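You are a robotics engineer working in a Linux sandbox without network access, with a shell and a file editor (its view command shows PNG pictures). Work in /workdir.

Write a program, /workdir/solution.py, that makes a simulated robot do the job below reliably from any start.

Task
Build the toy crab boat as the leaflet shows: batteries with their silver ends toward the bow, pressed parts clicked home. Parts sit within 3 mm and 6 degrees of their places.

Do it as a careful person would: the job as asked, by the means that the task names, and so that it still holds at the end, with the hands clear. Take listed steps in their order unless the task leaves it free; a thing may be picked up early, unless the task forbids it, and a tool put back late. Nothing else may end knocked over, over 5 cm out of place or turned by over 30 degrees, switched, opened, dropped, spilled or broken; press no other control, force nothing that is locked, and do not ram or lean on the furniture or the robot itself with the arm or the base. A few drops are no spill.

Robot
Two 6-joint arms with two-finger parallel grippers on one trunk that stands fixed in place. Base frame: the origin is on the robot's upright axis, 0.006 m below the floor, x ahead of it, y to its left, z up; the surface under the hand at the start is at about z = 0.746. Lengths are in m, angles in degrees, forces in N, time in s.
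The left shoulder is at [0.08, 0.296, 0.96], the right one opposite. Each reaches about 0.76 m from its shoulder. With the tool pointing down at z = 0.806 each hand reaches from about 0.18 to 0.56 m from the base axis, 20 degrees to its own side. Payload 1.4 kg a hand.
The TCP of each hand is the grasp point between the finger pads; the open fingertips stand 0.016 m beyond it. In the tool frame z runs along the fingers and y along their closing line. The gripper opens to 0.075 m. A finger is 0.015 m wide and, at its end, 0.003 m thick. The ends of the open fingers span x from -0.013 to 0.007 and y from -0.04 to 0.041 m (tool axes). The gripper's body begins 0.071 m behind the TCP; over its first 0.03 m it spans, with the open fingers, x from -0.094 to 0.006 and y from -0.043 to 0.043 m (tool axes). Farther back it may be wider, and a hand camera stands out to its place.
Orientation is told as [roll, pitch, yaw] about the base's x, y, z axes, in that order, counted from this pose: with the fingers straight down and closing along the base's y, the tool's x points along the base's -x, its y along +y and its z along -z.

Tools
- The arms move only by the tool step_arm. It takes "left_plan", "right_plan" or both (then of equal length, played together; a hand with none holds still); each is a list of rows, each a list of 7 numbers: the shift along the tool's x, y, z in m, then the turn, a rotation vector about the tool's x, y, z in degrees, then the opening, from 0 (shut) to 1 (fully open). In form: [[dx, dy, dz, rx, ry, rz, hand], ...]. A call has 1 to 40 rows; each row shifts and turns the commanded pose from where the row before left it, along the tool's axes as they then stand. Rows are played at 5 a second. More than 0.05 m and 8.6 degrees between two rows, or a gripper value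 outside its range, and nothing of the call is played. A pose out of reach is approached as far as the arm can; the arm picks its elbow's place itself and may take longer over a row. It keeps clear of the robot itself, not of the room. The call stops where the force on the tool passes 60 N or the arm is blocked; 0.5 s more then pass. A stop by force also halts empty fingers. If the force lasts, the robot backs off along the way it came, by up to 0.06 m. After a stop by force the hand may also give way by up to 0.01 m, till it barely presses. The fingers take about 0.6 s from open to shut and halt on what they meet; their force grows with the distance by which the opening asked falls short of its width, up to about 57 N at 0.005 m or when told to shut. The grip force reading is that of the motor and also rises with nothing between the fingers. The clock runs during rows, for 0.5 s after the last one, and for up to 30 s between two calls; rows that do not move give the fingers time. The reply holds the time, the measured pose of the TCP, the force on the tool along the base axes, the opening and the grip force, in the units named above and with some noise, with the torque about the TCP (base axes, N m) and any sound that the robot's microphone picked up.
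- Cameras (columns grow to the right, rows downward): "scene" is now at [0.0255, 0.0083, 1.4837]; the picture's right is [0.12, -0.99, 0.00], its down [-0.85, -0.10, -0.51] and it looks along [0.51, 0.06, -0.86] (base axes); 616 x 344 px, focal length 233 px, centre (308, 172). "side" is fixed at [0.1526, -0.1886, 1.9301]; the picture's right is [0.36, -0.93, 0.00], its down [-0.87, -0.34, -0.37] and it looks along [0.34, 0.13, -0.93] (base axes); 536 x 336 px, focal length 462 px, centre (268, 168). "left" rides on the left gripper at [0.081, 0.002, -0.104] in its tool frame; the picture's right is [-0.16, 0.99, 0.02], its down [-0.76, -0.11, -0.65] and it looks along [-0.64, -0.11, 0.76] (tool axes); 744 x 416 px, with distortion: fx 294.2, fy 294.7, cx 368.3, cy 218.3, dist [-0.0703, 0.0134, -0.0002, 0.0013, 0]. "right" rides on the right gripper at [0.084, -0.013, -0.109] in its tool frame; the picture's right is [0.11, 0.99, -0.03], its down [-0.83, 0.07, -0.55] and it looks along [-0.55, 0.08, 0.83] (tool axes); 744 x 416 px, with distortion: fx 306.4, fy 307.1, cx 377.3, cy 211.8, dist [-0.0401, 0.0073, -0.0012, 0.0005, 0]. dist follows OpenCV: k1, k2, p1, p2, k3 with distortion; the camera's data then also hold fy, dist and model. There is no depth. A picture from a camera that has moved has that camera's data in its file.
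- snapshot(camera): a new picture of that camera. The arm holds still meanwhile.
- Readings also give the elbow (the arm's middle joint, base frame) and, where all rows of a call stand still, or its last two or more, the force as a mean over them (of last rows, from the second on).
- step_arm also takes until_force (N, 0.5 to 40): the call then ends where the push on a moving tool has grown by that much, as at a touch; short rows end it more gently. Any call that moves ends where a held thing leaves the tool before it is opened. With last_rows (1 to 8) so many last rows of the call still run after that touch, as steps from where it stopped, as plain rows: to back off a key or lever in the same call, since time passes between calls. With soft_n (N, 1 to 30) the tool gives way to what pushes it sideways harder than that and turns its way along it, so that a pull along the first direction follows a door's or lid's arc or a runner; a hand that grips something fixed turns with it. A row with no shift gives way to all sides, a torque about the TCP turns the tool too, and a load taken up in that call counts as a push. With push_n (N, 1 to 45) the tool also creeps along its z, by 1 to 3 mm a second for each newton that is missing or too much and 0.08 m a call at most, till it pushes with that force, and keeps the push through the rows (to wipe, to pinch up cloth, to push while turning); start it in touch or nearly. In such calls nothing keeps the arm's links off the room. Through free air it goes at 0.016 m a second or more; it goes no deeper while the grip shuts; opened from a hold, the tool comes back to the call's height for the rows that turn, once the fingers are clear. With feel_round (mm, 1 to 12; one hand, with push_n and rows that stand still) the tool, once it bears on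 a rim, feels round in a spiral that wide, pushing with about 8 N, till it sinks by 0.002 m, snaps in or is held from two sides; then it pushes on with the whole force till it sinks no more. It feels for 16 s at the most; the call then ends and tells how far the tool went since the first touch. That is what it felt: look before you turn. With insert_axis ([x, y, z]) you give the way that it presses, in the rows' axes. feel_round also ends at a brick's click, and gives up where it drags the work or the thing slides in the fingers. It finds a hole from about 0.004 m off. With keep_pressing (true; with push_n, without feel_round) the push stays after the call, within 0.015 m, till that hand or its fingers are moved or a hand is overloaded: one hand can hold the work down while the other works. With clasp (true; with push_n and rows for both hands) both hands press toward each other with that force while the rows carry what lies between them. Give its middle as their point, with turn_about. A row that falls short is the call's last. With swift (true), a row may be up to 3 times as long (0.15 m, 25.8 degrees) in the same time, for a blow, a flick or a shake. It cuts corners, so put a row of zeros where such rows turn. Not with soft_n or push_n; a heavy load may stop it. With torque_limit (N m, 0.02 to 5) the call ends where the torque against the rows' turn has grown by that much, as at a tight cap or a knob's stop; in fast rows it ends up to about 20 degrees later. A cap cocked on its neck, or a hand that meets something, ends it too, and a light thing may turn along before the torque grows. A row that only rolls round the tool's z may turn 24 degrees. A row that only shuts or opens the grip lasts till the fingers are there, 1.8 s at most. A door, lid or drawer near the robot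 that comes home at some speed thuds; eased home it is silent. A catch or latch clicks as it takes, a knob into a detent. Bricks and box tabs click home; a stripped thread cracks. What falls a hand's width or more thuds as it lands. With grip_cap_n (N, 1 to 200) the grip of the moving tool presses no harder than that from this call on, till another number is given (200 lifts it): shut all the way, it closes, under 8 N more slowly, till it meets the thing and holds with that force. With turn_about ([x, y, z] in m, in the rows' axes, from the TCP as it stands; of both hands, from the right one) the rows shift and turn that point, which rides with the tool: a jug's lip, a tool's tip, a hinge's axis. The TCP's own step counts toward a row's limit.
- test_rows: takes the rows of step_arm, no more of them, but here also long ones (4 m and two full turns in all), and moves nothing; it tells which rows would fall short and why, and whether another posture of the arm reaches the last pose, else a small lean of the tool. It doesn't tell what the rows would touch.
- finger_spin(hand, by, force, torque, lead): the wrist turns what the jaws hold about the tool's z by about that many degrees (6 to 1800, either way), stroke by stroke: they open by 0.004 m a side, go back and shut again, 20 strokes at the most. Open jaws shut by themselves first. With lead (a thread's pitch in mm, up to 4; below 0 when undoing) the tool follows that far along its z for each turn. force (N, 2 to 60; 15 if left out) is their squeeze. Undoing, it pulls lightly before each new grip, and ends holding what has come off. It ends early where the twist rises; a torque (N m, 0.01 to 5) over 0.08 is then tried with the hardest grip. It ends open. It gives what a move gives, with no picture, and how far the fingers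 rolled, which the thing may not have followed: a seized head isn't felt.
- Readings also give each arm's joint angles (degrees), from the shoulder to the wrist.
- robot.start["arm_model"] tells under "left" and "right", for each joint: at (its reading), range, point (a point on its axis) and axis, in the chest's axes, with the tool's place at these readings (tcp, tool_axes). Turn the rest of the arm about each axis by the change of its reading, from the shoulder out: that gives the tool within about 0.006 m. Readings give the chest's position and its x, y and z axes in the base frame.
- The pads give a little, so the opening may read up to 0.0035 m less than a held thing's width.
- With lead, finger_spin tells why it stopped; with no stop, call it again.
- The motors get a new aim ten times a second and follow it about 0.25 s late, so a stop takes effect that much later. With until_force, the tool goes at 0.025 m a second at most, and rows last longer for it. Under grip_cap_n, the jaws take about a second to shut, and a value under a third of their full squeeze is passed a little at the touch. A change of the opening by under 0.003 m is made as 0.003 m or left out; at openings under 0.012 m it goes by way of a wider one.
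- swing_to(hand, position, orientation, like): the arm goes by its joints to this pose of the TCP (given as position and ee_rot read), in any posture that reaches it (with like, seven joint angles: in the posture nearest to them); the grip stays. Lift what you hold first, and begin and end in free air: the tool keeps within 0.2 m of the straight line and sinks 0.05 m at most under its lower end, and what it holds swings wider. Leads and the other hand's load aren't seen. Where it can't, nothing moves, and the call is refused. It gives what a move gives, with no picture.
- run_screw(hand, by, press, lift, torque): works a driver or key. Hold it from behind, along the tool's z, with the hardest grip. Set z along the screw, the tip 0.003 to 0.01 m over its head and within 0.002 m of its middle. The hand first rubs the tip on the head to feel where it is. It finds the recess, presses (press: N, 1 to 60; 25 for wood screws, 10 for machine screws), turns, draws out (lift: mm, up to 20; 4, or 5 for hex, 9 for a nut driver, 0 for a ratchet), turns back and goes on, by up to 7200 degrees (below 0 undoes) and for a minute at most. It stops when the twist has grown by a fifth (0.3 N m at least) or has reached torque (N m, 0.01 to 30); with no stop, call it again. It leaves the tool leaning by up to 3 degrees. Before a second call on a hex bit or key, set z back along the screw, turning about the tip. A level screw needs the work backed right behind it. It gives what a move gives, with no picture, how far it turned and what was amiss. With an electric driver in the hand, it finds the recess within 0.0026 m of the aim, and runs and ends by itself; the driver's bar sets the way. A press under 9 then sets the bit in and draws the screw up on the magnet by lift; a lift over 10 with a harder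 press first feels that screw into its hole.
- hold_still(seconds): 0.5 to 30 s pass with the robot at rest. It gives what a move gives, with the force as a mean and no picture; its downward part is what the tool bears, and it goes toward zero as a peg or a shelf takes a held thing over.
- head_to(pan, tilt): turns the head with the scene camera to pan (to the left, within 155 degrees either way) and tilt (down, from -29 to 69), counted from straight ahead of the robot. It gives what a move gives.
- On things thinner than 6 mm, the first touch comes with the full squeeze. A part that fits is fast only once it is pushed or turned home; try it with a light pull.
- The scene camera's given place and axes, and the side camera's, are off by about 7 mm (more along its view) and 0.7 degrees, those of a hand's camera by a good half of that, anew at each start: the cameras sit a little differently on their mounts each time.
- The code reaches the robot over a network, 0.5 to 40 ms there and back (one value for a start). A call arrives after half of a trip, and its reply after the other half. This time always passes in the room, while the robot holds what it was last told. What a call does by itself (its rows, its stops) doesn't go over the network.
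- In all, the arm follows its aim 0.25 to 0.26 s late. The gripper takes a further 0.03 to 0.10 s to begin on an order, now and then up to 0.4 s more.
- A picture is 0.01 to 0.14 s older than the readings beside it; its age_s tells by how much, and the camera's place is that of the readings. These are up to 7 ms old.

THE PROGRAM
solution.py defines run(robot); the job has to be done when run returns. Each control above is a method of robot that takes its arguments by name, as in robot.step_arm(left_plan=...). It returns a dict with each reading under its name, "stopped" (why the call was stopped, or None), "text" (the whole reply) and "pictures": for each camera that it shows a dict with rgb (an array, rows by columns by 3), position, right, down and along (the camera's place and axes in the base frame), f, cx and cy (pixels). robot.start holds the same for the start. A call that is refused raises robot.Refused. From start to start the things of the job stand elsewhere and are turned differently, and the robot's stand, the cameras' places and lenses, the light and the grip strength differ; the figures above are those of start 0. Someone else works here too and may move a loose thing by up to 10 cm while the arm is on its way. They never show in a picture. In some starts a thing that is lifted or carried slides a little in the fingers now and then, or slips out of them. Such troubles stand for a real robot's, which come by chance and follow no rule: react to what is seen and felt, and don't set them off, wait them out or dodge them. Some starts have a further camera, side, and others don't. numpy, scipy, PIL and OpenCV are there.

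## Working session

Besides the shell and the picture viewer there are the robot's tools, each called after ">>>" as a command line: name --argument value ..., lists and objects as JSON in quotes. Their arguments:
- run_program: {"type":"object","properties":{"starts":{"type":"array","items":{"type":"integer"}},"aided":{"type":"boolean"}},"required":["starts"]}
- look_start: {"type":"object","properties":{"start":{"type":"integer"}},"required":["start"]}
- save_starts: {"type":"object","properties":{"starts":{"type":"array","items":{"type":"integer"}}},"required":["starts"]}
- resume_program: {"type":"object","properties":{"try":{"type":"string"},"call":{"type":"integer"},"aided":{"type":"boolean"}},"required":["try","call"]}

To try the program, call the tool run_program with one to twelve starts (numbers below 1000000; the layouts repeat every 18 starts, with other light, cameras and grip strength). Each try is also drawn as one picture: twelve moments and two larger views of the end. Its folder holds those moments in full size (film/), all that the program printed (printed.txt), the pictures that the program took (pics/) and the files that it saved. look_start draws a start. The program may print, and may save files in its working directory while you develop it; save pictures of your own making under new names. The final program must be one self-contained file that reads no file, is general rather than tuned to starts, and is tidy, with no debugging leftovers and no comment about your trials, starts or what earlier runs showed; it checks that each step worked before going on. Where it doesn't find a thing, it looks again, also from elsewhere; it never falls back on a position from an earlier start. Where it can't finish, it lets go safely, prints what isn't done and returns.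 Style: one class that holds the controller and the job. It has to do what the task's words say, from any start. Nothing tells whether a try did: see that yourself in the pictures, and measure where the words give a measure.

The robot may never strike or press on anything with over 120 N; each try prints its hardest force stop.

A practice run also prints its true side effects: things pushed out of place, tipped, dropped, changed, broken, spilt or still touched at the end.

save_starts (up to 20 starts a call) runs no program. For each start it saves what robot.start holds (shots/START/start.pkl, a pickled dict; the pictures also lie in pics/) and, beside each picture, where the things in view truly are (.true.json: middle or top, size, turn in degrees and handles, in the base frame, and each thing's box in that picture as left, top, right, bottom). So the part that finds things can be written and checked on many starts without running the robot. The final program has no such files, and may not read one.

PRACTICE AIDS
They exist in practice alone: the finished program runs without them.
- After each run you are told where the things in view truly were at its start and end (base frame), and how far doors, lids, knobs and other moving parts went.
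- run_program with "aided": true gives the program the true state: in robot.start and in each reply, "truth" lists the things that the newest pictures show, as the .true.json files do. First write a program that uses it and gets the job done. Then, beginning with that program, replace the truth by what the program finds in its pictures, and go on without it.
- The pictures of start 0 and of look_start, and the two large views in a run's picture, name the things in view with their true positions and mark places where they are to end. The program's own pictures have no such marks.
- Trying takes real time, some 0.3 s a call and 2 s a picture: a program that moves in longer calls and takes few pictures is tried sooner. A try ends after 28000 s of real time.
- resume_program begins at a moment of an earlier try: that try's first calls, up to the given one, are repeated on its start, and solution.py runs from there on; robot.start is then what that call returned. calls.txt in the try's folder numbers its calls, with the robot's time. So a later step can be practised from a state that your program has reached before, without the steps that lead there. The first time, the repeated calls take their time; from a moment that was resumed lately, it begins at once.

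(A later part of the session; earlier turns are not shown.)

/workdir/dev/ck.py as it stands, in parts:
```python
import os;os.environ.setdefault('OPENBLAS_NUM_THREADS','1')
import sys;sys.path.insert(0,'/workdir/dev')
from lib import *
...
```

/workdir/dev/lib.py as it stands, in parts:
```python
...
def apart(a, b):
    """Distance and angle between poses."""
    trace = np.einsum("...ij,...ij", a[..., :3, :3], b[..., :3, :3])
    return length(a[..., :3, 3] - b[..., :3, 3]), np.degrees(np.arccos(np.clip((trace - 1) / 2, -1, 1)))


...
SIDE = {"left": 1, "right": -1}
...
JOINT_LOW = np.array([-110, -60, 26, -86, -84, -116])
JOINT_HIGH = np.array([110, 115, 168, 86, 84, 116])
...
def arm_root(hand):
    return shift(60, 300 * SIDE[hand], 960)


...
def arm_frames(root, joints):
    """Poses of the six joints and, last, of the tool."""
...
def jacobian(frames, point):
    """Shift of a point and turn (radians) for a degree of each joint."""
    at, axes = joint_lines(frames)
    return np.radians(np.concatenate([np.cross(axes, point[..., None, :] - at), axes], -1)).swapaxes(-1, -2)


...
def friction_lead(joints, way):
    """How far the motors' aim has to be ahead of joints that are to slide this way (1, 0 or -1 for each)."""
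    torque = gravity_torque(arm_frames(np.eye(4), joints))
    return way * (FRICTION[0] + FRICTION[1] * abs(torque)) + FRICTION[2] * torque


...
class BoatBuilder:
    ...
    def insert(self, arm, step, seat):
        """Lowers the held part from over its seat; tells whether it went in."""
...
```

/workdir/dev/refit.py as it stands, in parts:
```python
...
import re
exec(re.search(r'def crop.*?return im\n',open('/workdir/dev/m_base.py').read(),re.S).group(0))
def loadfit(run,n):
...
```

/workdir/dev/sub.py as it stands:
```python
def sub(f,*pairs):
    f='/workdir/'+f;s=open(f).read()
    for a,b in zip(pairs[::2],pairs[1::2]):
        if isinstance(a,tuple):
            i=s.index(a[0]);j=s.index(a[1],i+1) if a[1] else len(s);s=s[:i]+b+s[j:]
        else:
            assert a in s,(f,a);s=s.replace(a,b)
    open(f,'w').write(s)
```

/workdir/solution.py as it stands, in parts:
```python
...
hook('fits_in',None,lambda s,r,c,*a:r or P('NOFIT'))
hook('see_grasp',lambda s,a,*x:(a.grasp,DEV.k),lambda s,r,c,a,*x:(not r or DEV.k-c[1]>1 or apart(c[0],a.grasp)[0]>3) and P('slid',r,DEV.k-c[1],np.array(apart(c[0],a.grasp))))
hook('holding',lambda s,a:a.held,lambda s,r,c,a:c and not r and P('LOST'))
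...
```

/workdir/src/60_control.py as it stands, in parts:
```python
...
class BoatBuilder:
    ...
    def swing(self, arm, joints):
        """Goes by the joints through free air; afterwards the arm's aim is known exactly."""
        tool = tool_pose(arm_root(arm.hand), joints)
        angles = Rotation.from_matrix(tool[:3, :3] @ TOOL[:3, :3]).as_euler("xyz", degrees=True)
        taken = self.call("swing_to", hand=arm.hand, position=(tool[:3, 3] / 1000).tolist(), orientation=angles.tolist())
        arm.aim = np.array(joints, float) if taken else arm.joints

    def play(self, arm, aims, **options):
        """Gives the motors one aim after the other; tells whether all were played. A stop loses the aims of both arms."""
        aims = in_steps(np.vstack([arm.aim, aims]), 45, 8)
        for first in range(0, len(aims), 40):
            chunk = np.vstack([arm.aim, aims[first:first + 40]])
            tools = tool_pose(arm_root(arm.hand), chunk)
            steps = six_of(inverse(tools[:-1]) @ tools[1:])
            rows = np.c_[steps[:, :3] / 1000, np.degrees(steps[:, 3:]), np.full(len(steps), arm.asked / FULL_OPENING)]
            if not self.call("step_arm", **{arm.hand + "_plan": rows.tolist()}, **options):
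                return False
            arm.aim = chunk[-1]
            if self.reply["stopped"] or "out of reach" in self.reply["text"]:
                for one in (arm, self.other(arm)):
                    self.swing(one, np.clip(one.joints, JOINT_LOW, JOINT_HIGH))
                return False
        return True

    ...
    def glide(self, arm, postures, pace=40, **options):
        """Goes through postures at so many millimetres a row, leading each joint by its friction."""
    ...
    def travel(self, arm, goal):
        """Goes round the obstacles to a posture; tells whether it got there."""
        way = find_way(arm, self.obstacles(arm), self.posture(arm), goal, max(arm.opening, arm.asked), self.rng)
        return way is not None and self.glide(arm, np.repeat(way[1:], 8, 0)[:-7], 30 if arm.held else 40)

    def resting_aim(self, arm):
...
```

```bash
cd /workdir; python3 - <<'EOF'
import sys;sys.path.insert(0,'/workdir/dev')
from sub import sub
sub('dev/sm',"        elif w[0]=='!':","        elif w[:3]==['slid','True','2'] and float(w[3][1:])<4: pass\n        elif w[0]=='!':")
sub('dev/m_base.py','DEV.k-c[1]>1 or apart(c[0],a.grasp)[0]>3','DEV.k-c[1]>2 or apart(c[0],a.grasp)[0]>4')
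EOF
dev/sm 033_start16 | grep -E "^(350|1012|1494)" | cut -c1-1500;  dev/sm 033_start2 | grep -E "^752" | cut -c600-2500
```

```text
350 deck: <350R c9 w48> x x in PF[18] m[0.7 -0.1 0.8 -0.3 -1.2 -0.3] 470:tamp PF[47] m[0.4 0.4 1 -0.5 -1.2 -0.2] PF[47] m[0.2 -0.8 0.4 0.1 -0.8 0.1] PF[47] m[0.3 0.4 0.9 -0.4 -1.4 -0] 532:tamp PF[47] m[0.2 0.4 0.9 -0.6 -1.2 0.2] PF[47] m[-4.1 3.2 4.2 0 -0.9 0.8] <575R c10 w50> x x x x x in PF[18] m[1.1 0.4 0.4 1 0.3 0.3] 717:tamp !snap PT[40] m[0 0 0 0 -0 -0.] 
1012 mast: <1012L c18 w7> in PF[3] m[0.1 -0.2 0.5 0.2 0.1 5.8] <1052R c10 w7> x x x x x x x x PF[3] m[1.9 1.6 0 -0.9 -0.2 3.3] <1320R c10 w7> 1323:noappr nopick locT <1328R c10 w7> x x x in PF[3] m[0.2 0.6 0.7 -0.2 -0.4 5.2] <1412R c10 w7> x in PF[3] m[0.2 0.4 0.5 0.1 -0.3 7] <1459R c10 w7> in m[-0.3 0.3 0.2 0.4 -0.4 -2.6] 
1494 wheelhouse: <1494R c14 w3> 1523:slid True 4 [13.7 0.6] x x x x x x x x PF[18] m[-2.8 -12.5 -0.1 -9.7 1.4 1.1] unsure s14 s50 s140 s14 locT <1646R c8 w51> 1667:slid True 2 [5.7 5.3] <1672R c9 w51> x !right hand out of reach, approached as x x !right hand out of reach, approached as x x x x in PF[18] m[0.9 -0.5 -0.3 -0.4 -0.2 -0.1] 2019:tamp PF[47] m[-1.4 -2.2 -1.2 -3.4 2 -0.2] 
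 False 22 [1 1.3] s14 locT <1134L c23 w13> 1150:slid False 22 [3.1 1.3] s14 locT <1162L c24 w13> 1185:slid True 22 [3.3 3.7] 1195:slid False 22 [2.7 2] s14 locT <1208L c25 w13> 1228:slid False 22 [1.2 0.4] s14 locT <1241R c23 w13> x x x x x x x 1537:NOFIT 1537:NO WAY right [36.9 52.9 97.3 -73.8 -29.1 -0.8] [21.1 33.8 10 1537:NO WAY right [36.9 52.9 97.3 -73.8 -29.1 -0.8] [19 34.6 100. 1537:NO WAY right [36.9 52.9 97.3 -73.8 -29.1 -0.8] [18.4 31.3 10 FAILED
```

View /workdir/runs/033_start14/film.png

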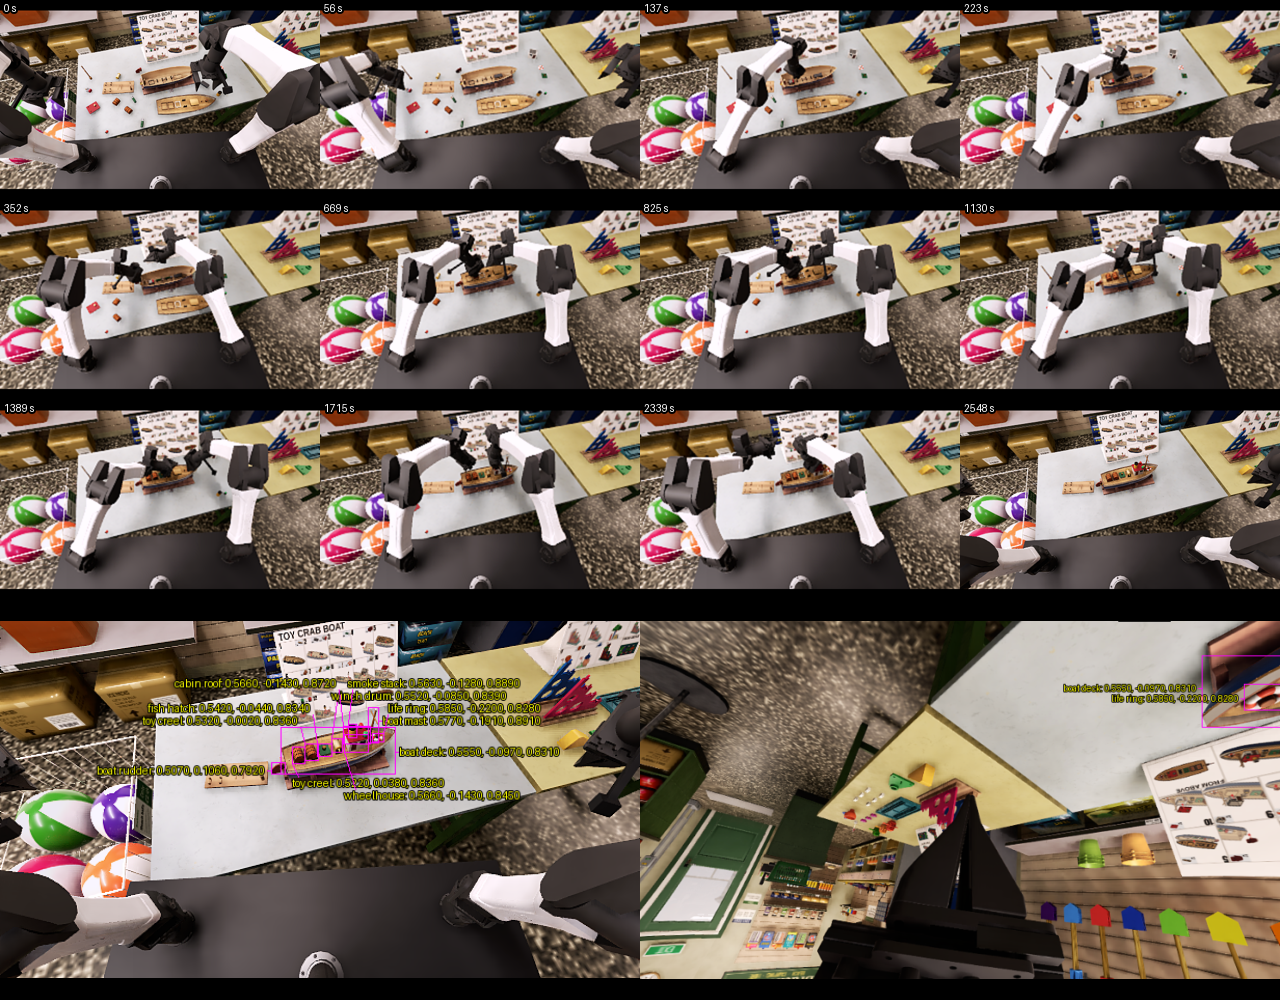

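```bash
cd /workdir; dev/lg 033_start14 420 500; dev/pl 033_start14 450 475; grep "^462 \|^461 \|^460 " runs/033_start14/plays.txt | cut -c1-80
```

```text
421 picked True op 39.2 32.4
426 refit [52 58] [338 993] mv [-0.3 0.7 1] 1.8 c [0.1 0.3 1.5] [0.1 -0.3 0.5] [0.6 -2.4 0.3]
426 refit [54 58] [338 993] mv [-0.3 0.7 1] 2.3 c [0.1 0.3 1.5] [0.1 -0.3 0.5] [0.6 -2.4 0.3]
426 slid True 2 [0.8 1.9]
430 refit [45 55] [338 945] mv [-0.5 0.1 0.3] 1.4 c [-0.1 0.1 0.8] [0.4 -0.2 0.2] [0.2 0 -0.3]
430 refit [49 55] [337 939] mv [-0.1 -0.1 0.6] 2.5 c [-0 0 0.8] [0.4 -0.2 0.2] [0.2 0 -0.3]
430 slid True 2 [0.4 0.5]
436 settle 6 1.0
438 inserted False [0.5 0 4.7 0.3 -0.4 0] entry 5.5
441 refit [52 57] [339 945] mv [-0.7 -0.1 0] 0.6 c [-0.4 -0.1 0.5] [0.6 -0.1 0] [0.3 0.1 -0.1]
441 refit [53 57] [338 954] mv [-0.4 0.1 0.6] 0.3 c [-0.4 -0.1 0.5] [0.6 -0.1 -0] [0.3 0 -0.1]
441 slid True 2 [0.2 0.8]
447 inserted False [1.6 1.2 5.3 1 -1.7 -0] entry 5.5
450 refit [49 54] [344 945] mv [-0.7 0.3 -0] 2.4 c [-0.3 0.1 0.4] [0.6 -0.2 -0] [0.1 0.1 -0.2]
450 refit [49 55] [340 947] mv [-0.4 0.2 0.4] 2.3 c [-0.2 0.1 0.5] [0.6 -0.2 -0] [0.1 0 -0.2]
450 slid True 2 [0.4 1.8]
460 settle 10 4.9
462 refit [48 55] [335 946] mv [-0.5 0.1 0.1] 1.5 c [-0.1 -0 0.6] [0.4 -0.1 -0.1] [-0.2 0.1 -0.1]
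462 refit [50 55] [338 945] mv [-0.1 -0 0.5] 0.3 c [-0 0 0.6] [0.4 -0.2 -0.1] [-0.1 0.1 -0.1]
462 slid True 2 [0.2 0.9]
469 inserted False [-0.4 0.3 5.2 1.5 -1 -0.1] entry 5.5
472 refit [51 57] [340 960] mv [-0.5 -0.1 -0.3] 0.2 c [-0.1 0.2 0.3] [0.5 -0.4 -0.1] [-0.1 0.3 0]
472 refit [51 57] [343 956] mv [-0.1 -0.2 0.2] 0.9 c [-0 0.2 0.3] [0.5 -0.4 -0.1] [-0.1 0.2 -0]
472 slid True 2 [0.5 1.3]
482 settle 10 2.5
484 refit [50 56] [337 946] mv [-0.6 -0.1 0.1] 0.5 c [-0.2 -0 0.6] [0.5 -0.2 -0.3] [-0.1 0.3 -0.2]
484 refit [50 56] [339 949] mv [-0.2 0.3 0.7] 1.3 c [-0.2 -0 0.6] [0.5 -0.1 -0.4] [-0 0.2 -0.2]
484 slid True 2 [0.3 0.4]
494 settle 10 2.2
496 refit [48 54] [340 938] mv [-0.2 0.3 -0.2] 2.1 c [0.2 0.2 0.3] [0.3 -0.3 -0.3] [-0.2 -0.2 0.1]
496 refit [47 54] [343 941] mv [0.1 0.2 0.3] 1.5 c [0.2 0.2 0.3] [0.3 -0.3 -0.3] [-0.2 -0.2 0.1]
496 slid True 2 [0.3 1.6]
451 sett l ask .1 -1.2 -.3 .5 .7 2.0 |mv -.05 _ .05 .02 .28 1.24 |left .2 -1.2 -.3 .4 .4 .8
452 sett l ask .2 -1.2 -.3 .4 .4 -.8 |mv .03 _ .55 -.12 -.06 -.20 |left .2 -1.2 -.9 .6 .5 -.6
453 sett l ask .2 -2.1 -.4 .5 -1.2 -2.5 |mv -.04 -.53 -.02 .04 -.21 -1.90 |left .2 -1.6 -.3 .5 -1.0 -.6
454 sett l ask .2 -1.2 -.3 .5 -.5 -.7 |mv .03 -.05 .05 _ _ -.20 |left .2 -1.2 -.4 .5 -.5 -.5
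455 sett l ask .2 -1.2 -.4 .5 -1.1 -.7 |mv _ _ _ _ -.31 -.22 |left .2 -1.2 -.4 .5 -.8 -.4
456 sett l ask .2 -1.2 -.4 .5 .6 1.0 |mv .02 .03 -.07 .08 .02 .08 |left .2 -1.2 -.3 .4 .6 .9
457 sett l ask .2 -1.2 -.3 .4 .7 .3 |mv _ _ .05 .06 _ -.03 |left .1 -1.2 -.3 .4 .6 .4
458 sett l ask .1 -1.2 -.3 -1.5 .9 2.2 |mv _ _ -.03 -.25 .09 1.25 |left .2 -1.2 -.3 -1.3 .8 .9
459 sett l ask .2 -1.2 -.3 -.5 .4 -1.6 |mv _ -.04 -.02 -.38 .24 -.90 |left .2 -1.2 -.3 -.2 .2 -.7
460 sett l ask .2 -1.2 -.3 -.2 .8 2.8 |mv _ .02 .66 -.05 .35 1.97 |left .1 -1.2 -.9 -.1 .5 .8
463 sett l ask .1 -1.2 -.4 -1.5 -1.1 .3 |mv -.06 -.04 .11 -.76 -.10 .05 |left .2 -1.1 -.5 -.8 -.9 .3
464 sett l ask .2 -1.1 -.4 1.4 -.5 -1.2 |mv .02 .02 .21 .08 _ -.53 |left .2 -1.2 -.6 1.3 -.5 -.6
465 sett l ask .2 -2.1 -.4 1.5 -1.1 -1.0 |mv _ -.91 .58 .27 -.10 -.31 |left .2 -1.1 -1.0 1.2 -1.0 -.7
466 sett l ask .2 2.3 -.4 -1.5 -1.0 -.8 |mv _ .29 .23 -.75 -.29 -.30 |left .2 2.0 -.6 -.8 -.7 -.5
467 sett l ask .2 .7 -.4 -.6 .8 -.8 |mv -.02 -.06 .23 -.19 .30 -.09 |left .2 .8 -.6 -.4 .4 -.8
468 bow l ask .2 2.3 -.4 -.4 .4 -.3 |mv .02 .25 .34 -.04 -.03 .09 |left .2 2.0 -.7 -.3 .4 -.4
469 push l ask .2 2.8 -.3 .5 .9 -.4 |mv _ .08 _ _ .03 -.07 |left .2 2.7 -.3 .5 .9 -.4
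470 bow l ask .2 -2.4 -.3 .5 .4 -.3 |mv _ -1.06 .41 -.31 _ _ |left .2 -1.3 -.7 .8 .4 -.3
473 sett l ask .2 -1.2 -.4 .6 .8 1.9 |mv .03 .03 .20 _ .16 1.06 |left .1 -1.2 -.6 .6 .6 .9
474 sett l ask .1 -1.2 -.4 .6 -1.0 -1.4 |mv _ -.03 .49 _ -.19 -.78 |left .2 -1.2 -.9 .6 -.8 -.7
475 sett l ask .2 -1.2 -.4 -1.4 -.5 -.3 |mv _ .03 .02 -.58 .02 _ |left .2 -1.2 -.4 -.8 -.5 -.3
460 settle left -28.365 53.405 55.521 44.916 -23.349 -44.389 -28.203 52.241 55.2
```

```bash
cd /workdir; cat > dev/drift.py <<'EOF'
import sys;sys.path.insert(0,'/workdir/dev')
from lib import *
np.set_printoptions(precision=1,suppress=True,linewidth=200)
for run in sys.argv[1:]:
  for hand in SIDE:
    rows=[]
    for l in open(f'/workdir/runs/{run}/plays.txt'):
        w=l.split()
        if w[2]!=hand: continue
        j0,a0,j1,a1=np.array(w[3:27],float).reshape(4,6)
        rows.append((int(w[0]),j0,a0,j1,a1,w[1]))
    out=[]
    for lo in range(0,2500,200):
        A=[];B=[]
        for n,j0,a0,j1,a1,k in rows:
            if not lo<=n<lo+200 or k not in('settle','bow'): continue
            fr=arm_frames(arm_root(hand),j1);Ji=np.linalg.inv(jacobian(fr,fr[3,:3,3]))
            for j in range(6):
                d=j1[j]-j0[j]
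                if abs(d)>0.25:
                    A.append(Ji[j]*[1,1,1,1/570,1/570,1/570]);B.append(friction_lead(j1,np.sign(d))[j]-(a1-j1)[j])
        if len(A)>30:
            A=np.array(A);B=np.array(B);w=np.ones(len(B))
            for _ in range(5):
                x=np.linalg.solve(A.T@(A*w[:,None])+.05*np.eye(6),A.T@(w*B));w=1/(1+((A@x-B)/.3)**2)
            print(run,hand,lo,len(A),x,'%.2f'%np.median(abs(A@x-B)))
EOF
python3 dev/drift.py 033_start14 033_start2
```

```text
033_start14 left 0 74 [-0.1  0.2  1.2  1.   0.9  0.5] 0.13
033_start14 left 200 112 [-1.  -0.2  0.7  1.7  0.4  0.6] 0.14
033_start14 left 400 210 [-2.4  1.1 -1.   1.8  2.  -0.3] 0.19
033_start14 left 600 246 [-1.7  2.5 -1.6  1.1  2.7 -0.6] 0.18
033_start14 left 800 112 [-1.1  3.7 -0.8  0.7  2.2 -0.9] 0.19
033_start14 left 1200 172 [-1.1  4.4  1.   0.   3.2 -0.1] 0.15
033_start14 left 1400 301 [-1.9  3.5  0.  -0.9  2.6 -1.3] 0.19
033_start14 right 200 44 [ 0.4  0.5 -0.1 -1.5 -0.2 -0.1] 0.16
033_start14 right 800 103 [ 1.3  1.2  0.7  0.9 -1.8  0.8] 0.16
033_start14 right 1000 110 [ 0.4  0.4 -0.8 -0.   0.3 -0.3] 0.17
033_start14 right 1600 86 [-0.7  0.3 -0.5  0.4  0.4 -0.4] 0.17
033_start2 left 0 151 [-0.4  1.2 -0.7  1.4  0.5  0.6] 0.21
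033_start2 left 200 114 [ 0.   0.6  0.7  0.8  0.5 -0.6] 0.15
033_start2 left 400 75 [ 1.5  1.5  0.8 -1.   0.6 -0.1] 0.16
033_start2 left 600 116 [ 1.1  1.4  0.2 -0.7  0.6  0.5] 0.18
033_start2 left 800 84 [ 0.7  1.8 -0.6 -1.5  1.   1.3] 0.18
033_start2 left 1000 125 [ 1.3  1.8 -1.5 -1.7  1.8 -0.4] 0.15
033_start2 right 400 35 [-0.1  0.4  0.9 -0.8  0.2  0.3] 0.13
033_start2 right 1200 157 [-0.4 -1.8  0.3 -6.2 -5.2  0.9] 0.47
033_start2 right 1400 127 [ 0.4 -1.7  0.2 -4.5 -4.2  2.3] 0.58
```

```bash
cd /workdir; ls runs/033_start14 | grep -v "^fit\|^ck" | head; sed -n 3,6p runs/033_start14/calls.txt | cut -c1-300; du -sh runs; df -h /workdir | tail -1; cat dev/m_t.py | head -40
```

```text
calls.txt
film
film.png
log.txt
pics
plays.txt
printed.txt
solution.py
3 6.4 s step_arm
4 6.5 s snapshot
5 8.4 s step_arm
6 10.0 s step_arm
7.6G	runs
/dev/vda        252G  9.1G   73G  12% /
def run(robot):
    b=begin(robot);a=b.arms['left'];D=[];q=np.array([-20,50,46,58,14,46.]);b.play(a,[q]*4);e=np.eye(6)[0]
    for mode in range(9):
        b.swing(a,q)
        for i in range(24):
            k=i%2
            if mode==0: b.swing(a,q+.2*k*e)
            elif mode==1: b.play(a,[q+.2*k*e]*2)
            elif mode==2: b.play(a,[q+.2*e,q,q])
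            elif mode==3: b.play(a,[q+.004*i*e]*2)
            elif mode==4: b.play(a,[q+.03*(abs(i-12)-6)*e]*2)
            elif mode==5: b.call('step_arm',left_plan=[[0,0,0,0,0,.4*(1-2*k),0],[0]*7])
            elif mode==6: b.play(a,[q+.2*k*e]*2,until_force=40)
            elif mode==7: b.play(a,np.linspace(a.aim,q+.2*k*e,11)[1:])
            elif mode==8: b.play(a,[q+.06*k*e]*2)
            D.append([*a.aim-q,*a.joints-q,*a.force,*b.reply['left_torque']])
    np.save('D.npy',D)
```

```bash
cd /workdir; python3 - <<'EOF'
import sys;sys.path.insert(0,'/workdir/dev')
from sub import sub
sub('src/60_control.py','''        return way is not None and self.glide(arm, np.repeat(way[1:], 8, 0)[:-7], 30 if arm.held else 40)
''','''        if way is None or not self.glide(arm, np.repeat(way[1:], 8, 0)[:-7], 30 if arm.held else 40):
            return False
        self.swing(arm, arm.aim)
        return True
''','"""Goes by the joints through free air; afterwards the arm\'s aim is known exactly."""','"""Goes by the joints through free air; afterwards the arm\'s aim, which drifts over many rows, is known again."""',
'arm.aim = np.array(joints, float) if taken else arm.joints','arm.aim = np.array(joints, float) if taken else arm.aim',
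'''                    self.swing(one, np.clip(one.joints, JOINT_LOW, JOINT_HIGH))
''','''                    one.aim = np.clip(one.joints, JOINT_LOW, JOINT_HIGH)
                    self.swing(one, one.aim)
''')
EOF
dev/lg 033_start14 173 336 | grep -v slid | awk '!(/refit/ && prev==$1){print} {prev=$1}' | cut -c1-130; cat dev/fm.py
```

```text
173 refit [54 66] [81 286] mv [0.2 0.1 0.2] 0.4 c [-0.5 -0.1 -0.5] [-0 -0.3 -0]
173 misfit [0 0 0 0 -0 0]
173 ===== battery True
173 ===== rudder
173 pick rudder [633.9 103.1 -0.6] up[0 0 1] hd-81 left c20 w14 op[29.7 17.7] tilt 46>45 to[503.7 98 23.9]
176 refit [69] [148] mv [-1 -0.2 -0.2] 1.4 c
184 settle 5 1.6
189 picked True op 13.5 35.1
194 refit [44 37] [152 467] mv [-0.3 0.5 -0.3] 1.8 c [-0.3 0.7 -0.6] [0.5 -0.5 -1.2] [0.2 -0.9 -1.3]
197 refit [44 35] [148 461] mv [-0.4 0.4 -0.6] 1.8 c [-0.5 0.7 -0.9] [0.2 -0.7 -1.3] [-0.1 -0.2 -0.2]
203 inserted False [0.2 -0.1 18.3 -0.8 1.3 0.6] entry 18.7
206 refit [41 37] [152 470] mv [-0.6 0.4 -0.7] 1.9 c [-0.6 0.7 -1] [0.4 -0.7 -1.2] [0.3 -0.1 0]
211 inserted False [0.7 0.7 18.4 -0.2 1.3 -0.5] entry 18.7
214 refit [40 36] [153 488] mv [-0.7 0.4 -0.7] 1.9 c [-0.6 0.5 -1] [0.4 -0.6 -1] [-0 0.1 -0]
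220 settle 6 1.3
222 inserted False [-0.2 -0.6 17.7 -0.3 1.7 -0.7] entry 18.7
225 refit [43 37] [149 475] mv [-0.8 0.7 -0.5] 1.7 c [-0.6 0.7 -0.9] [0.4 -0.8 -1.1] [-0.1 -0.3 -0]
232 settle 7 1.3
234 inserted False [-0.3 0.6 18.1 -0.8 1.5 0.4] entry 18.7
237 refit [43 37] [148 470] mv [-0.7 0.3 -0.5] 1.5 c [-0.5 0.3 -0.8] [1 -0 -0.7] [1.1 0.7 0.2]
245 settle 8 0.9
247 inserted False [1.5 -0.7 18.4 -0.4 1 0.4] entry 18.7
250 refit [42 38] [153 473] mv [-0.8 0.5 -0.4] 1.6 c [-0.5 0.4 -0.7] [0.8 -0.1 -0.7] [-0.2 -0.1 -0.2]
255 inserted False [0.1 -0.5 18.5 -0.2 1.5 0.2] entry 18.7
258 refit [44 38] [151 472] mv [-0.7 0.4 -0.3] 1.6 c [-0.4 0.3 -0.8] [0.9 0.1 -0.5] [0.1 0.2 -0.1]
266 settle 8 0.9
269 inserted True [-1.6 -1.3 1.3 0.1 1.1 -0.8] entry 18.7
271 pressed False [3] op 13.5
276 refit [25 35] [187 393] mv [-2.8 -0.6 0.1] 10.3 c [0.4 0 -0.5] [1.8 0.3 -0.9] [-0.7 -0.2 0.6]
276 misfit [-0.3 0.8 -0.2 1.2 -0.2 33.2]
276 pick rudder [503.5 97 24.5] up[0 -0 1] hd-44 left c13 w4 op[19.7 10.7] tilt 26>26 to[502.8 96.5 24.7]
279 refit [36] [123] mv [-0.1 0.5 -0.3] 0.7 c
287 settle 5 2.2
291 picked True op 3.5 34.0
296 refit [60 37] [80 391] mv [0.7 -1.5 0.7] 0.7 c [0.4 0.3 0.8] [-0.6 -0.3 -0.1] [1 -0.7 -1.5]
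299 refit [53 35] [83 352] mv [0.6 -1.6 0.6] 0.9 c [0.5 0.1 0.6] [-0.6 -0.2 -0.4] [-0.1 0.3 0.1]
305 settle 6 1.1
307 inserted False [0.6 0.6 18.8 -0.7 -0.2 -0.5] entry 18.7
310 refit [59 36] [86 358] mv [0.6 -1.7 0.1] 0.8 c [0.4 0 0.3] [-0.5 -0 -0.2] [0.4 0.1 0]
320 settle 10 2.0
322 refit [59 36] [82 351] mv [0.6 -1.8 0.4] 1.0 c [0.4 0 0.6] [-0.5 -0.1 -0.4] [-0.1 -0 -0.1]
328 settle 6 0.9
331 inserted True [0.3 -2.1 0.9 -0.7 -0 -0.9] entry 18.7
336 refit [48 33] [209 303] mv [-0.3 -0.1 0] 0.6 c [1 0.4 0.2] [-0.1 -0.2 -0.3] [-0.6 -0.7 -0.1]
336 misfit [-0.5 0.2 0.1 0.1 -0.1 -0.9]
336 ===== rudder True
336 ===== gather
336 ===== gather True
336 ===== deck
336 pick deck [366.4 -184.1 0.2] up[0 -0 1] hd-85 right c11 w50 op[66.5 57.5] tilt 20>20 to[548.4 -92.9 76.7]
import sys,cv2,numpy as np,glob
# fm.py RUN cols n1 n2 ... : mosaic of fitN.jpg
d=glob.glob('/workdir/runs/*'+sys.argv[1])[-1];cols=int(sys.argv[2]);T=[]
for n in sys.argv[3:]:
    im=cv2.imread(f'{d}/fit{n}.jpg')
    for i in range(im.shape[1]//330):
        t=im[:,330*i:330*i+330].copy();cv2.putText(t,n,(3,16),0,.55,(0,0,255),2);T.append(t)
T+=[0*T[0]]*(-len(T)%cols);cv2.imwrite('/workdir/dev/v.png',np.vstack([np.hstack(T[i:i+cols]) for i in range(0,len(T),cols)]))
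```

```bash
cd /workdir; python3 dev/fm.py 033_start14 4 197 258 276 322; cat dev/refit.py
```

```text
from vis import *
import re
exec(re.search(r'def crop.*?return im\n',open('/workdir/dev/m_base.py').read(),re.S).group(0))
def loadfit(run,n):
    F=pickle.load(open(glob.glob('/workdir/runs/*'+run)[-1]+f'/fit{n}.pkl','rb'));b=BoatBuilder.__new__(BoatBuilder);b.things=[];b.scale=F.scale;F.base=None
    for k,p,ip,ib,*f in F.things:
        t=new_thing(k,F.scale);t.pose=p;t.fitted=f[0] if f else k=='hull';b.things.append(t)
        if ip: F.part=t
        if ib: F.base=t
    F.b=b;F.held=getattr(F,'held',getattr(F,'carrier',0));return F
def rel(F):
    o=[six_of(inverse(F.b.goal_of(st))@F.part.pose@lookalikes(F.part,1)) for st in STEPS if st.kind==F.part.kind];o=np.vstack(o)*[1,1,1,57.3,57.3,57.3];return o[length(o).argmin()]
if __name__=='__main__':
    T=[]
    for n in sys.argv[2:]:
        F=loadfit(sys.argv[1],n);p0=[v.pose for v in F.views+[F.base] if v];t=time.time();r=F.b.refit(F.part,F.views,F.spread,F.base,F.held);m=carry(F.part.pose,F.part.mesh.middle*(1,1,.3))
        print(n,np.array(r.scores),r.counts,rel(F) if F.base else '',*[carry(v.pose@inverse(p),m)-m for v,p in zip(F.views+[F.base],p0)],'%.1fs'%(time.time()-t))
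        T+=[crop(v,m,min(2*F.part.mesh.radius+40,110 if F.part.kind!='deck' else 400),330,r.lines) for v in F.views]
    mont(T,4,False,1,'/workdir/dev/v.png')
```

View /workdir/dev/v.png

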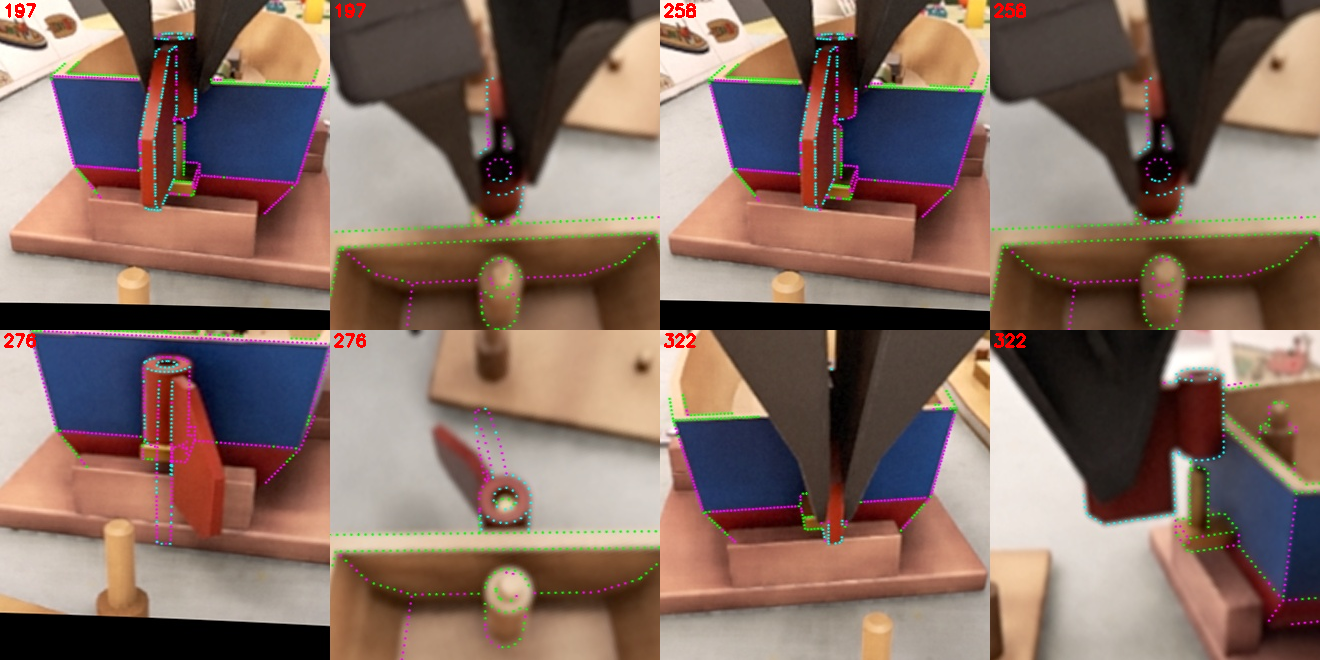

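```bash
cd /workdir; cat > dev/l1 <<'EOF'
#!/bin/bash
/workdir/dev/lg $@ | grep -v "slid True 2 " | awk '!(/refit/ && prev==$1){print} {prev=$1}' | cut -c1-130
EOF
chmod +x dev/l1; dev/l1 033_start16 350 490; python3 dev/fm.py 033_start16 4 455 470 1106 1555 1706 1745
```

```text
350 ===== gather True
350 ===== deck
350 pick deck [346.4 -137.1 0] up[0 -0 1] hd-88 right c9 w48 op[63.6 54.6] tilt 10>10 to[504.4 -96.2 71.8]
352 refit [51] [612] mv [0.8 -0.1 -0.1] 0.1 c
360 settle 5 2.2
364 picked True op 48.0 33.7
369 refit [66 32] [905 242] mv [0 -0 0.4] 0.3 c [0.3 -0.3 0.3] [-0.3 0.5 -0.1] [-0.3 -1.6 -0.1]
375 settle 6 1.4
377 refit [65 38] [894 243] mv [0 -0.1 0.6] 0.2 c [0.3 -0.3 0.5] [-0.4 0.3 -0.5] [-0.4 -0.3 -0.1]
387 settle 10 2.2
389 refit [63 31] [922 235] mv [-0.2 -0.3 0.5] 0.4 c [0.1 -0.6 0.4] [-0.2 0.8 -0.6] [0.5 0.2 -0.1]
399 settle 10 4.2
401 refit [63 35] [921 241] mv [-0.2 -0.1 0.6] 0.4 c [0.1 -0.4 0.5] [-0.2 0.6 -0.4] [0.5 -0.3 -0.1]
411 settle 10 2.4
413 inserted False [-0.4 0.3 6.9 1.1 -0.1 0.2] entry 7.8
416 refit [64 37] [913 240] mv [-0.1 -0.5 0.4] 0.6 c [0.2 -0.7 0.2] [-0.2 0.9 -0.4] [0.2 0.1 -0.1]
426 settle 10 2.9
428 refit [64 38] [924 249] mv [-0.3 -0.3 -0.1] 0.9 c [-0 -0.5 -0.3] [0 0.6 -1.2] [-0 -0.7 0.3]
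438 settle 10 3.3
440 refit [64 35] [911 254] mv [-0 -0.1 0.8] 1.3 c [0.3 -0.2 0.5] [-0.4 0.3 -0.1] [-0.2 0.1 -0.2]
450 settle 10 1.9
452 inserted False [-0.3 0.1 7 0 0.2 -0.1] entry 7.8
455 refit [63 37] [924 247] mv [-0.3 -0.3 0.7] 1.6 c [-0 -0.5 0.2] [-0.2 0.5 -0.3] [0.4 0 -0.1]
460 inserted True [-0.8 0.4 4 0.5 0.2 0] entry 7.8
466 pressed False [18] op 48.0
470 refit [65 10] [594 2] mv [-0.2 -0.2 0.8] 1.2 c [-1.4 -1.2 -3.5] [-0.2 0.4 0]
470 misfit [0.7 -0.1 0.8 -0.3 -1.2 -0.3]
470 tamp
472 refit [63] [468] mv [0.9 0.3 1.9] 0.3 c
489 pressed False [47] op 0.0
```

View /workdir/dev/v.png

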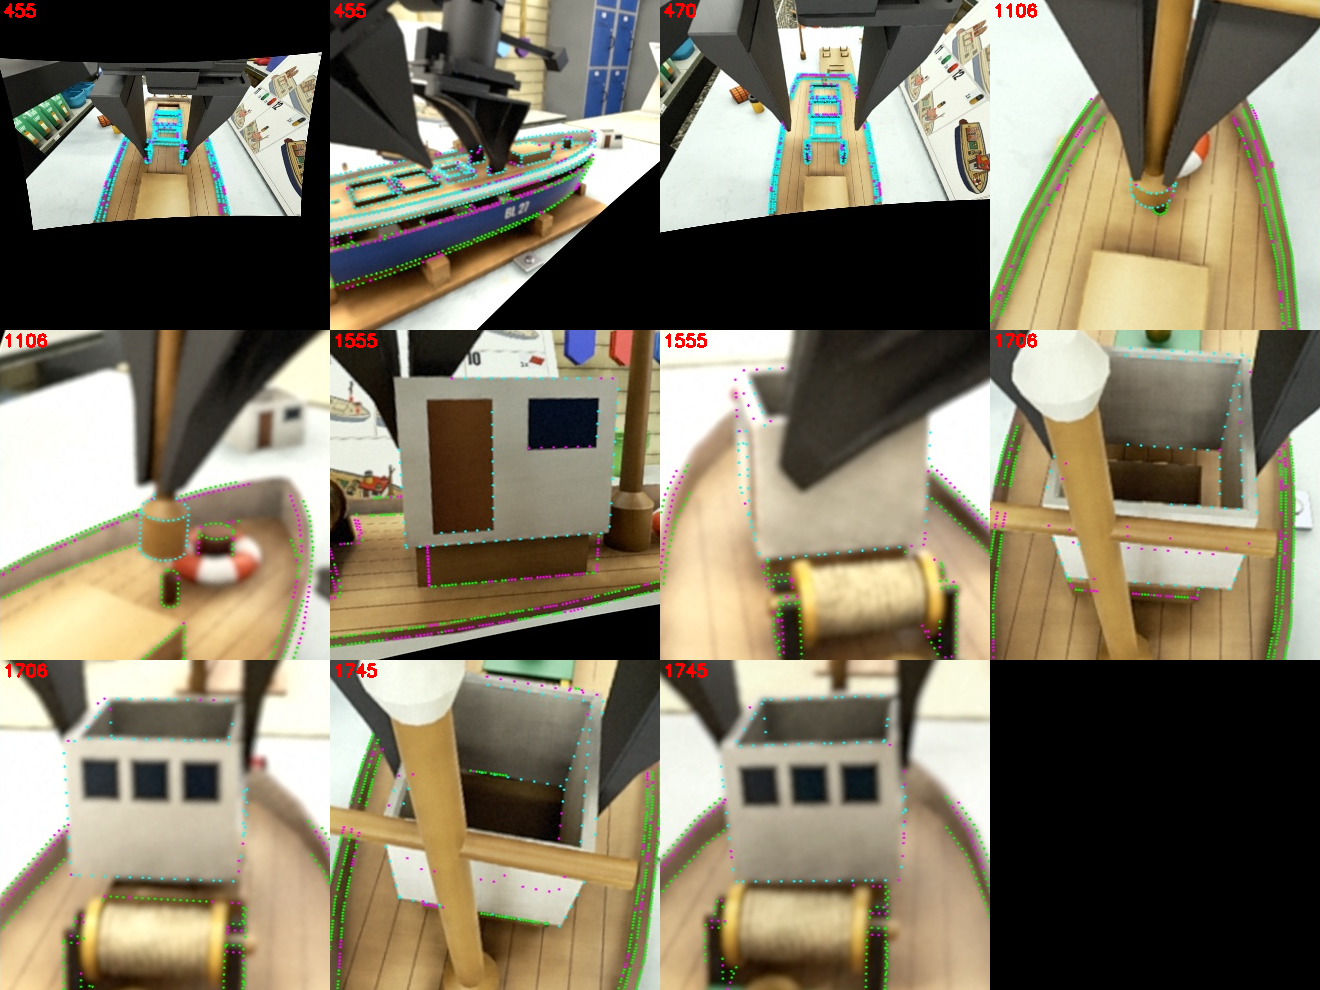

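```bash
cd /workdir; dev/l1 033_start16 1485 1695; sed -n '/^def fitted/,$p' src/45_find.py | head -90
```

```text
1486 settle 7 1.2
1489 inserted True [-0.4 0.8 0.9 1.1 0.1 -1.2] entry 12.3
1494 refit [65 62] [316 823] mv [-0.3 -0.1 0.2] 2.9 c [-0.1 -0.2 -0.4] [0.2 1.3 -0.7] [-0.2 0.3 0]
1494 misfit [-0.3 0.3 0.2 0.4 -0.4 -2.6]
1494 ===== mast True
1494 ===== wheelhouse
1494 pick wheelhouse [682.7 -542 -0.2] up[-0 0 1] hd-115 right c14 w3 op[19.4 10.4] tilt 50>50 to[504.7 -144.3 75.4]
1497 refit [64] [69] mv [-0.7 -0.1 -0.6] 1.9 c
1503 settle 5 1.8
1509 settle 5 7.5
1515 settle 5 4.6
1517 picked True op 2.2 33.8
1523 refit [19 55] [121 535] mv [-1.9 -1.2 0.2] 2.5 c [-1.2 -1 -0.6] [1.9 1 0.1] [-0.5 -2.1 0]
1523 slid True 4 [13.7 0.6]
1530 refit [55 45] [109 467] mv [-0.2 -2 0.4] 1.3 c [-0.7 -2.1 -0.1] [1.4 1.7 -0.1] [0.4 -0.5 -0.4]
1540 settle 10 2.1
1542 refit [55 41] [109 486] mv [-0.2 -1.7 0.6] 1.3 c [-0.6 -1.7 0.1] [1.2 1.5 -0.4] [0.2 -0.7 -0]
1550 settle 8 0.8
1552 inserted False [-2.2 0.3 14.2 0.2 -0.7 0.2] entry 13.3
1555 refit [55 42] [114 565] mv [-0.7 -1.6 -0.1] 1.6 c [-0.8 -1.8 -0.8] [1.3 1.5 0.3] [-0.3 -0.6 0.4]
1562 inserted False [-0.5 0.9 14.1 0.6 -0.5 -0.2] entry 13.3
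1565 refit [56 41] [114 558] mv [-0.6 -1.6 0.3] 1.7 c [-0.7 -1.6 -0.5] [1.2 1.3 0.2] [0.2 -0.1 0.1]
1570 inserted False [-0.9 1.3 14.5 0.9 -0.6 0.1] entry 13.3
1573 refit [55 42] [114 550] mv [-0.7 -1.6 -0.2] 1.1 c [-0.9 -1.8 -0.8] [1.4 1.4 0.3] [0.2 0.1 0.1]
1578 inserted False [-1.1 0 13.6 0 -0.5 -0.1] entry 13.3
1581 refit [51 40] [113 574] mv [-0.8 -1.8 0.2] 1.4 c [-0.8 -1.7 -0.6] [1.3 1.4 0.1] [0.1 0.3 0.2]
1590 settle 9 0.7
1592 inserted False [-0.5 -0.4 13.7 0.2 -0.5 -0.4] entry 13.3
1595 refit [55 41] [113 575] mv [-0.7 -1.7 0.3] 1.1 c [-0.7 -1.7 -0.5] [1.3 1.4 0.5] [-0.5 -0.4 0.1]
1602 inserted False [-2.6 -1.8 13.4 -0.5 0.2 0] entry 13.3
1605 refit [47 39] [111 567] mv [-0.8 -1.7 0.5] 1.3 c [-0.8 -1.6 -0.3] [1.2 1.3 0.7] [0.3 -0.4 0]
1609 inserted False [-4 0.2 12.7 0.2 -0.1 0.4] entry 13.3
1612 refit [54 39] [105 565] mv [-1 -1.7 0.3] 1.2 c [-0.9 -1.7 -0.5] [1.4 1.3 0.6] [0.2 0 -0.1]
1618 settle 6 0.8
1620 inserted False [1.1 1 14.1 0.4 -0.8 -0.2] entry 13.3
1626 pressed False [18] op 2.2
1630 refit [17 55] [82 289] mv [0.1 0.2 0.2] 1.5 c [-0.6 -1.3 -1.2] [-0.3 1.1 0.2]
1630 misfit [-2.8 -12.5 -0.1 -9.7 1.4 1.1] unsure
1634 search 14 2 None
1636 search 50 3 None
1642 search 140 6 0.49
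1646 search 14 2 0.59
1646 locate True [505.4 -144 81.3] up[0.1 -0 1] hd94
1646 pick wheelhouse [505.4 -144 81.3] up[0.1 -0 1] hd94 right c8 w51 op[67.3 58.3] tilt 4>10 to[348.7 -200.7 0]
1648 refit [71] [123] mv [-0.7 -0.9 0.4] 0.4 c
1656 settle 5 4.8
1662 settle 5 6.6
1664 picked True op 50.2 37.3
1667 refit [41] [84] mv [0.1 0.5 -4] 3.1 c
1672 pick wheelhouse [344.4 -198.9 0] up[0 0 1] hd-72 right c9 w51 op[67.3 58.3] tilt 5>5 to[506.6 -146.6 76.3]
1674 refit [50] [102] mv [0.5 -1.3 0.1] 0.1 c
1680 settle 5 1.6
1686 picked True op 50.6 33.5
1691 refit [57 62] [158 637] mv [-0.3 -1.4 0.2] 0.4 c [-0.4 -0.7 -0] [0.8 0.6 1] [-0.2 -0 -0.3]
1694 refit [49 54] [162 638] mv [-0.4 -1.8 0.6] 0.5 c [-0.6 -1.2 0.1] [0.9 1.1 1.2] [0.3 1.7 0.5]
def fitted(views, thing, place, scene, lean=0, stretch=1e-6):
    """A rough pose of a thing, fitted to the edges in the nearest pictures; it leans only if that fits clearly better."""
    big, trial = thing.kind in BIG, Record(mesh=thing.mesh, pose=place)
    near = copies(nearest_views(views, carry(place, thing.mesh.middle) + 3 * Z, scene, 10 if big else 6))
    raised = carry(place, thing.mesh.corners)[:, 2].min() > 2 and not big
    spread = upright_spread(place, 10 if big else 4, 3 if raised or lean or big else 1.2, max(lean, 1), 15)
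    fit = fit_edges(near, scene + [trial, TABLE], [trial], [([trial], spread)] + camera_movers(near),
                    (20, 12, 6, 3) if big else (6, 3), stretch, lights=LIGHTS[:4 if raised else 1])
    score = fit.scores[0] * all(apart(body.pose, trial.pose)[0] > 10 for body in scene if body.kind == thing.kind)
    flat = lean and fitted(views, thing, levelled(thing, trial.pose), scene)
    return flat if flat and flat.score > score - 0.06 else Record(pose=trial.pose, score=score, grown=fit.grown)


def find_thing(views, thing, spots, scene, rests, rng, count=8, lean=0, stretch=1e-6):
    """The best of a thing's likely poses, or None if none fits the pictures' edges."""
    big, best, merit = thing.kind in BIG, None, 0
    for place, rough in zip(*likely_poses(views, thing, spots, scene, rests, rng, count, lean)) if len(spots) else ():
        if rough <= 0 or merit > (0.5 if big else 0.72) * rough ** 0.2:
            break
        fit = fitted(views, thing, place, scene, lean, stretch)
        if fit.score * rough ** 0.2 > merit:
            best, merit = fit, fit.score * rough ** 0.2
    for swing in ((180, 0) if big else (0, 90, 180, 90, 15, -15)) if best else ():
        middle = pose(at=carry(best.pose, thing.mesh.middle))
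        if big or best.score < 0.62:
            fit = fitted(views, thing, middle @ turn(Z, swing) @ inverse(middle) @ best.pose, scene, lean, stretch)
            best = max(best, fit, key=lambda one: one.score)
    return best if best and best.score > 0.33 else None


def open_spots(views, top, scene, low, high, step):
    """Places on the table or the rack where the pictures show something that isn't known yet."""
    points = grid(low, high, step)
    flat = points.reshape(-1, 3)
    heights, owners = ground_under(flat, scene)
    on_rack = np.array([body.kind == "rack" for body in scene] + [False])[owners]
    usable = ((heights < 10) & ~np.array([body.kind == "deck" for body in scene] + [False])[owners] | on_rack)
    usable &= inside(top, flat) > 0
    flat[:, 2] = np.where(on_rack, np.minimum(heights, 7), heights)
    covered = np.zeros(len(flat), bool)
    covered[usable] = bare_share(views, flat[usable] + 4 * Z, scene, -0.23) < 0.4
    covered = ndimage.binary_dilation(covered.reshape(points.shape[:2])).ravel()
    return flat[covered & usable]
```

```bash
cd /workdir; python3 dev/fm.py 033_start14 4 1354 1590 1612 1658 1686; cp dev/v.png /tmp/a.png; python3 dev/fm.py 033_start2 4 804 883; python3 -c "
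import cv2,numpy as np
cv2.imwrite('dev/v.png',np.vstack([cv2.imread('/tmp/a.png'),cv2.imread('dev/v.png')]))" ; dev/l1 033_start14 1590 1660
```

```text
1590 refit [31 41] [56 128] mv [1.3 -2.7 1.3] 2.6 c [-0.2 -0.9 0.6] [0.3 1.2 -0.8] [0.2 0.7 0.3]
1600 settle 10 3.9
1602 inserted True [0.6 -0.8 5.2 -5.7 -1.8 0] entry 8.5
1608 pressed False [18] op 13.0
1612 refit [41 46] [34 134] mv [0.8 0.8 0.4] 0.1 c [-1.6 -1.7 0.7] [-2.6 -0.5 0.1]
1612 misfit [3.5 -0.5 0.3 0.4 0.1 0.4]
1612 tamp
1615 refit [24] [41] mv [0.5 0.6 -0.2] 0.4 c
1615 noappr
1620 search 14 2 0.46
1620 locate True [576.7 -143.8 125.1] up[-0 0 1] hd-98
1620 pick red light [576.7 -143.8 125.1] up[-0 0 1] hd-98 right c18 w13 op[28.9 19.9] tilt 30>31 to[577.7 -150.2 124.1]
1622 refit [55] [32] mv [-0.1 -0.2 -0.1] 0.4 c
1629 picked True op 12.4 33.0
1634 refit [41 42] [33 194] mv [-0.4 1 -0.7] 1.0 c [-0 0.7 -0.4] [-0.5 -0.2 0.4] [1.7 -5.3 -0.6]
1639 refit [34 37] [31 124] mv [-0.3 0.6 -0.2] 0.9 c [0.2 0.3 -0] [-0.2 -0.3 0.7] [0 -1 -0.4]
1647 settle 8 1.2
1650 inserted True [0.3 1.5 5.6 0.1 0.4 -1.2] entry 8.5
1653 ! heard: snap
1654 pressed True [7] op 12.4
1658 refit [54 53] [31 143] mv [0.2 0.1 -0] 0.2 c [-1.4 -0.9 -0.4] [0.2 0.2 -0.1]
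1658 misfit [0 0 0 -0 -0 -0]
1658 ===== red light True
1658 ===== green light
1658 pick green light [421.5 -442.1 5.9] up[-0.1 1 0] hd47 right c20 w13 op[28.9 19.9] tilt 13>75 to[544.1 -164.1 123.2]
1660 refit [52] [52] mv [-0.6 0 -0.1] 1.0 c
```

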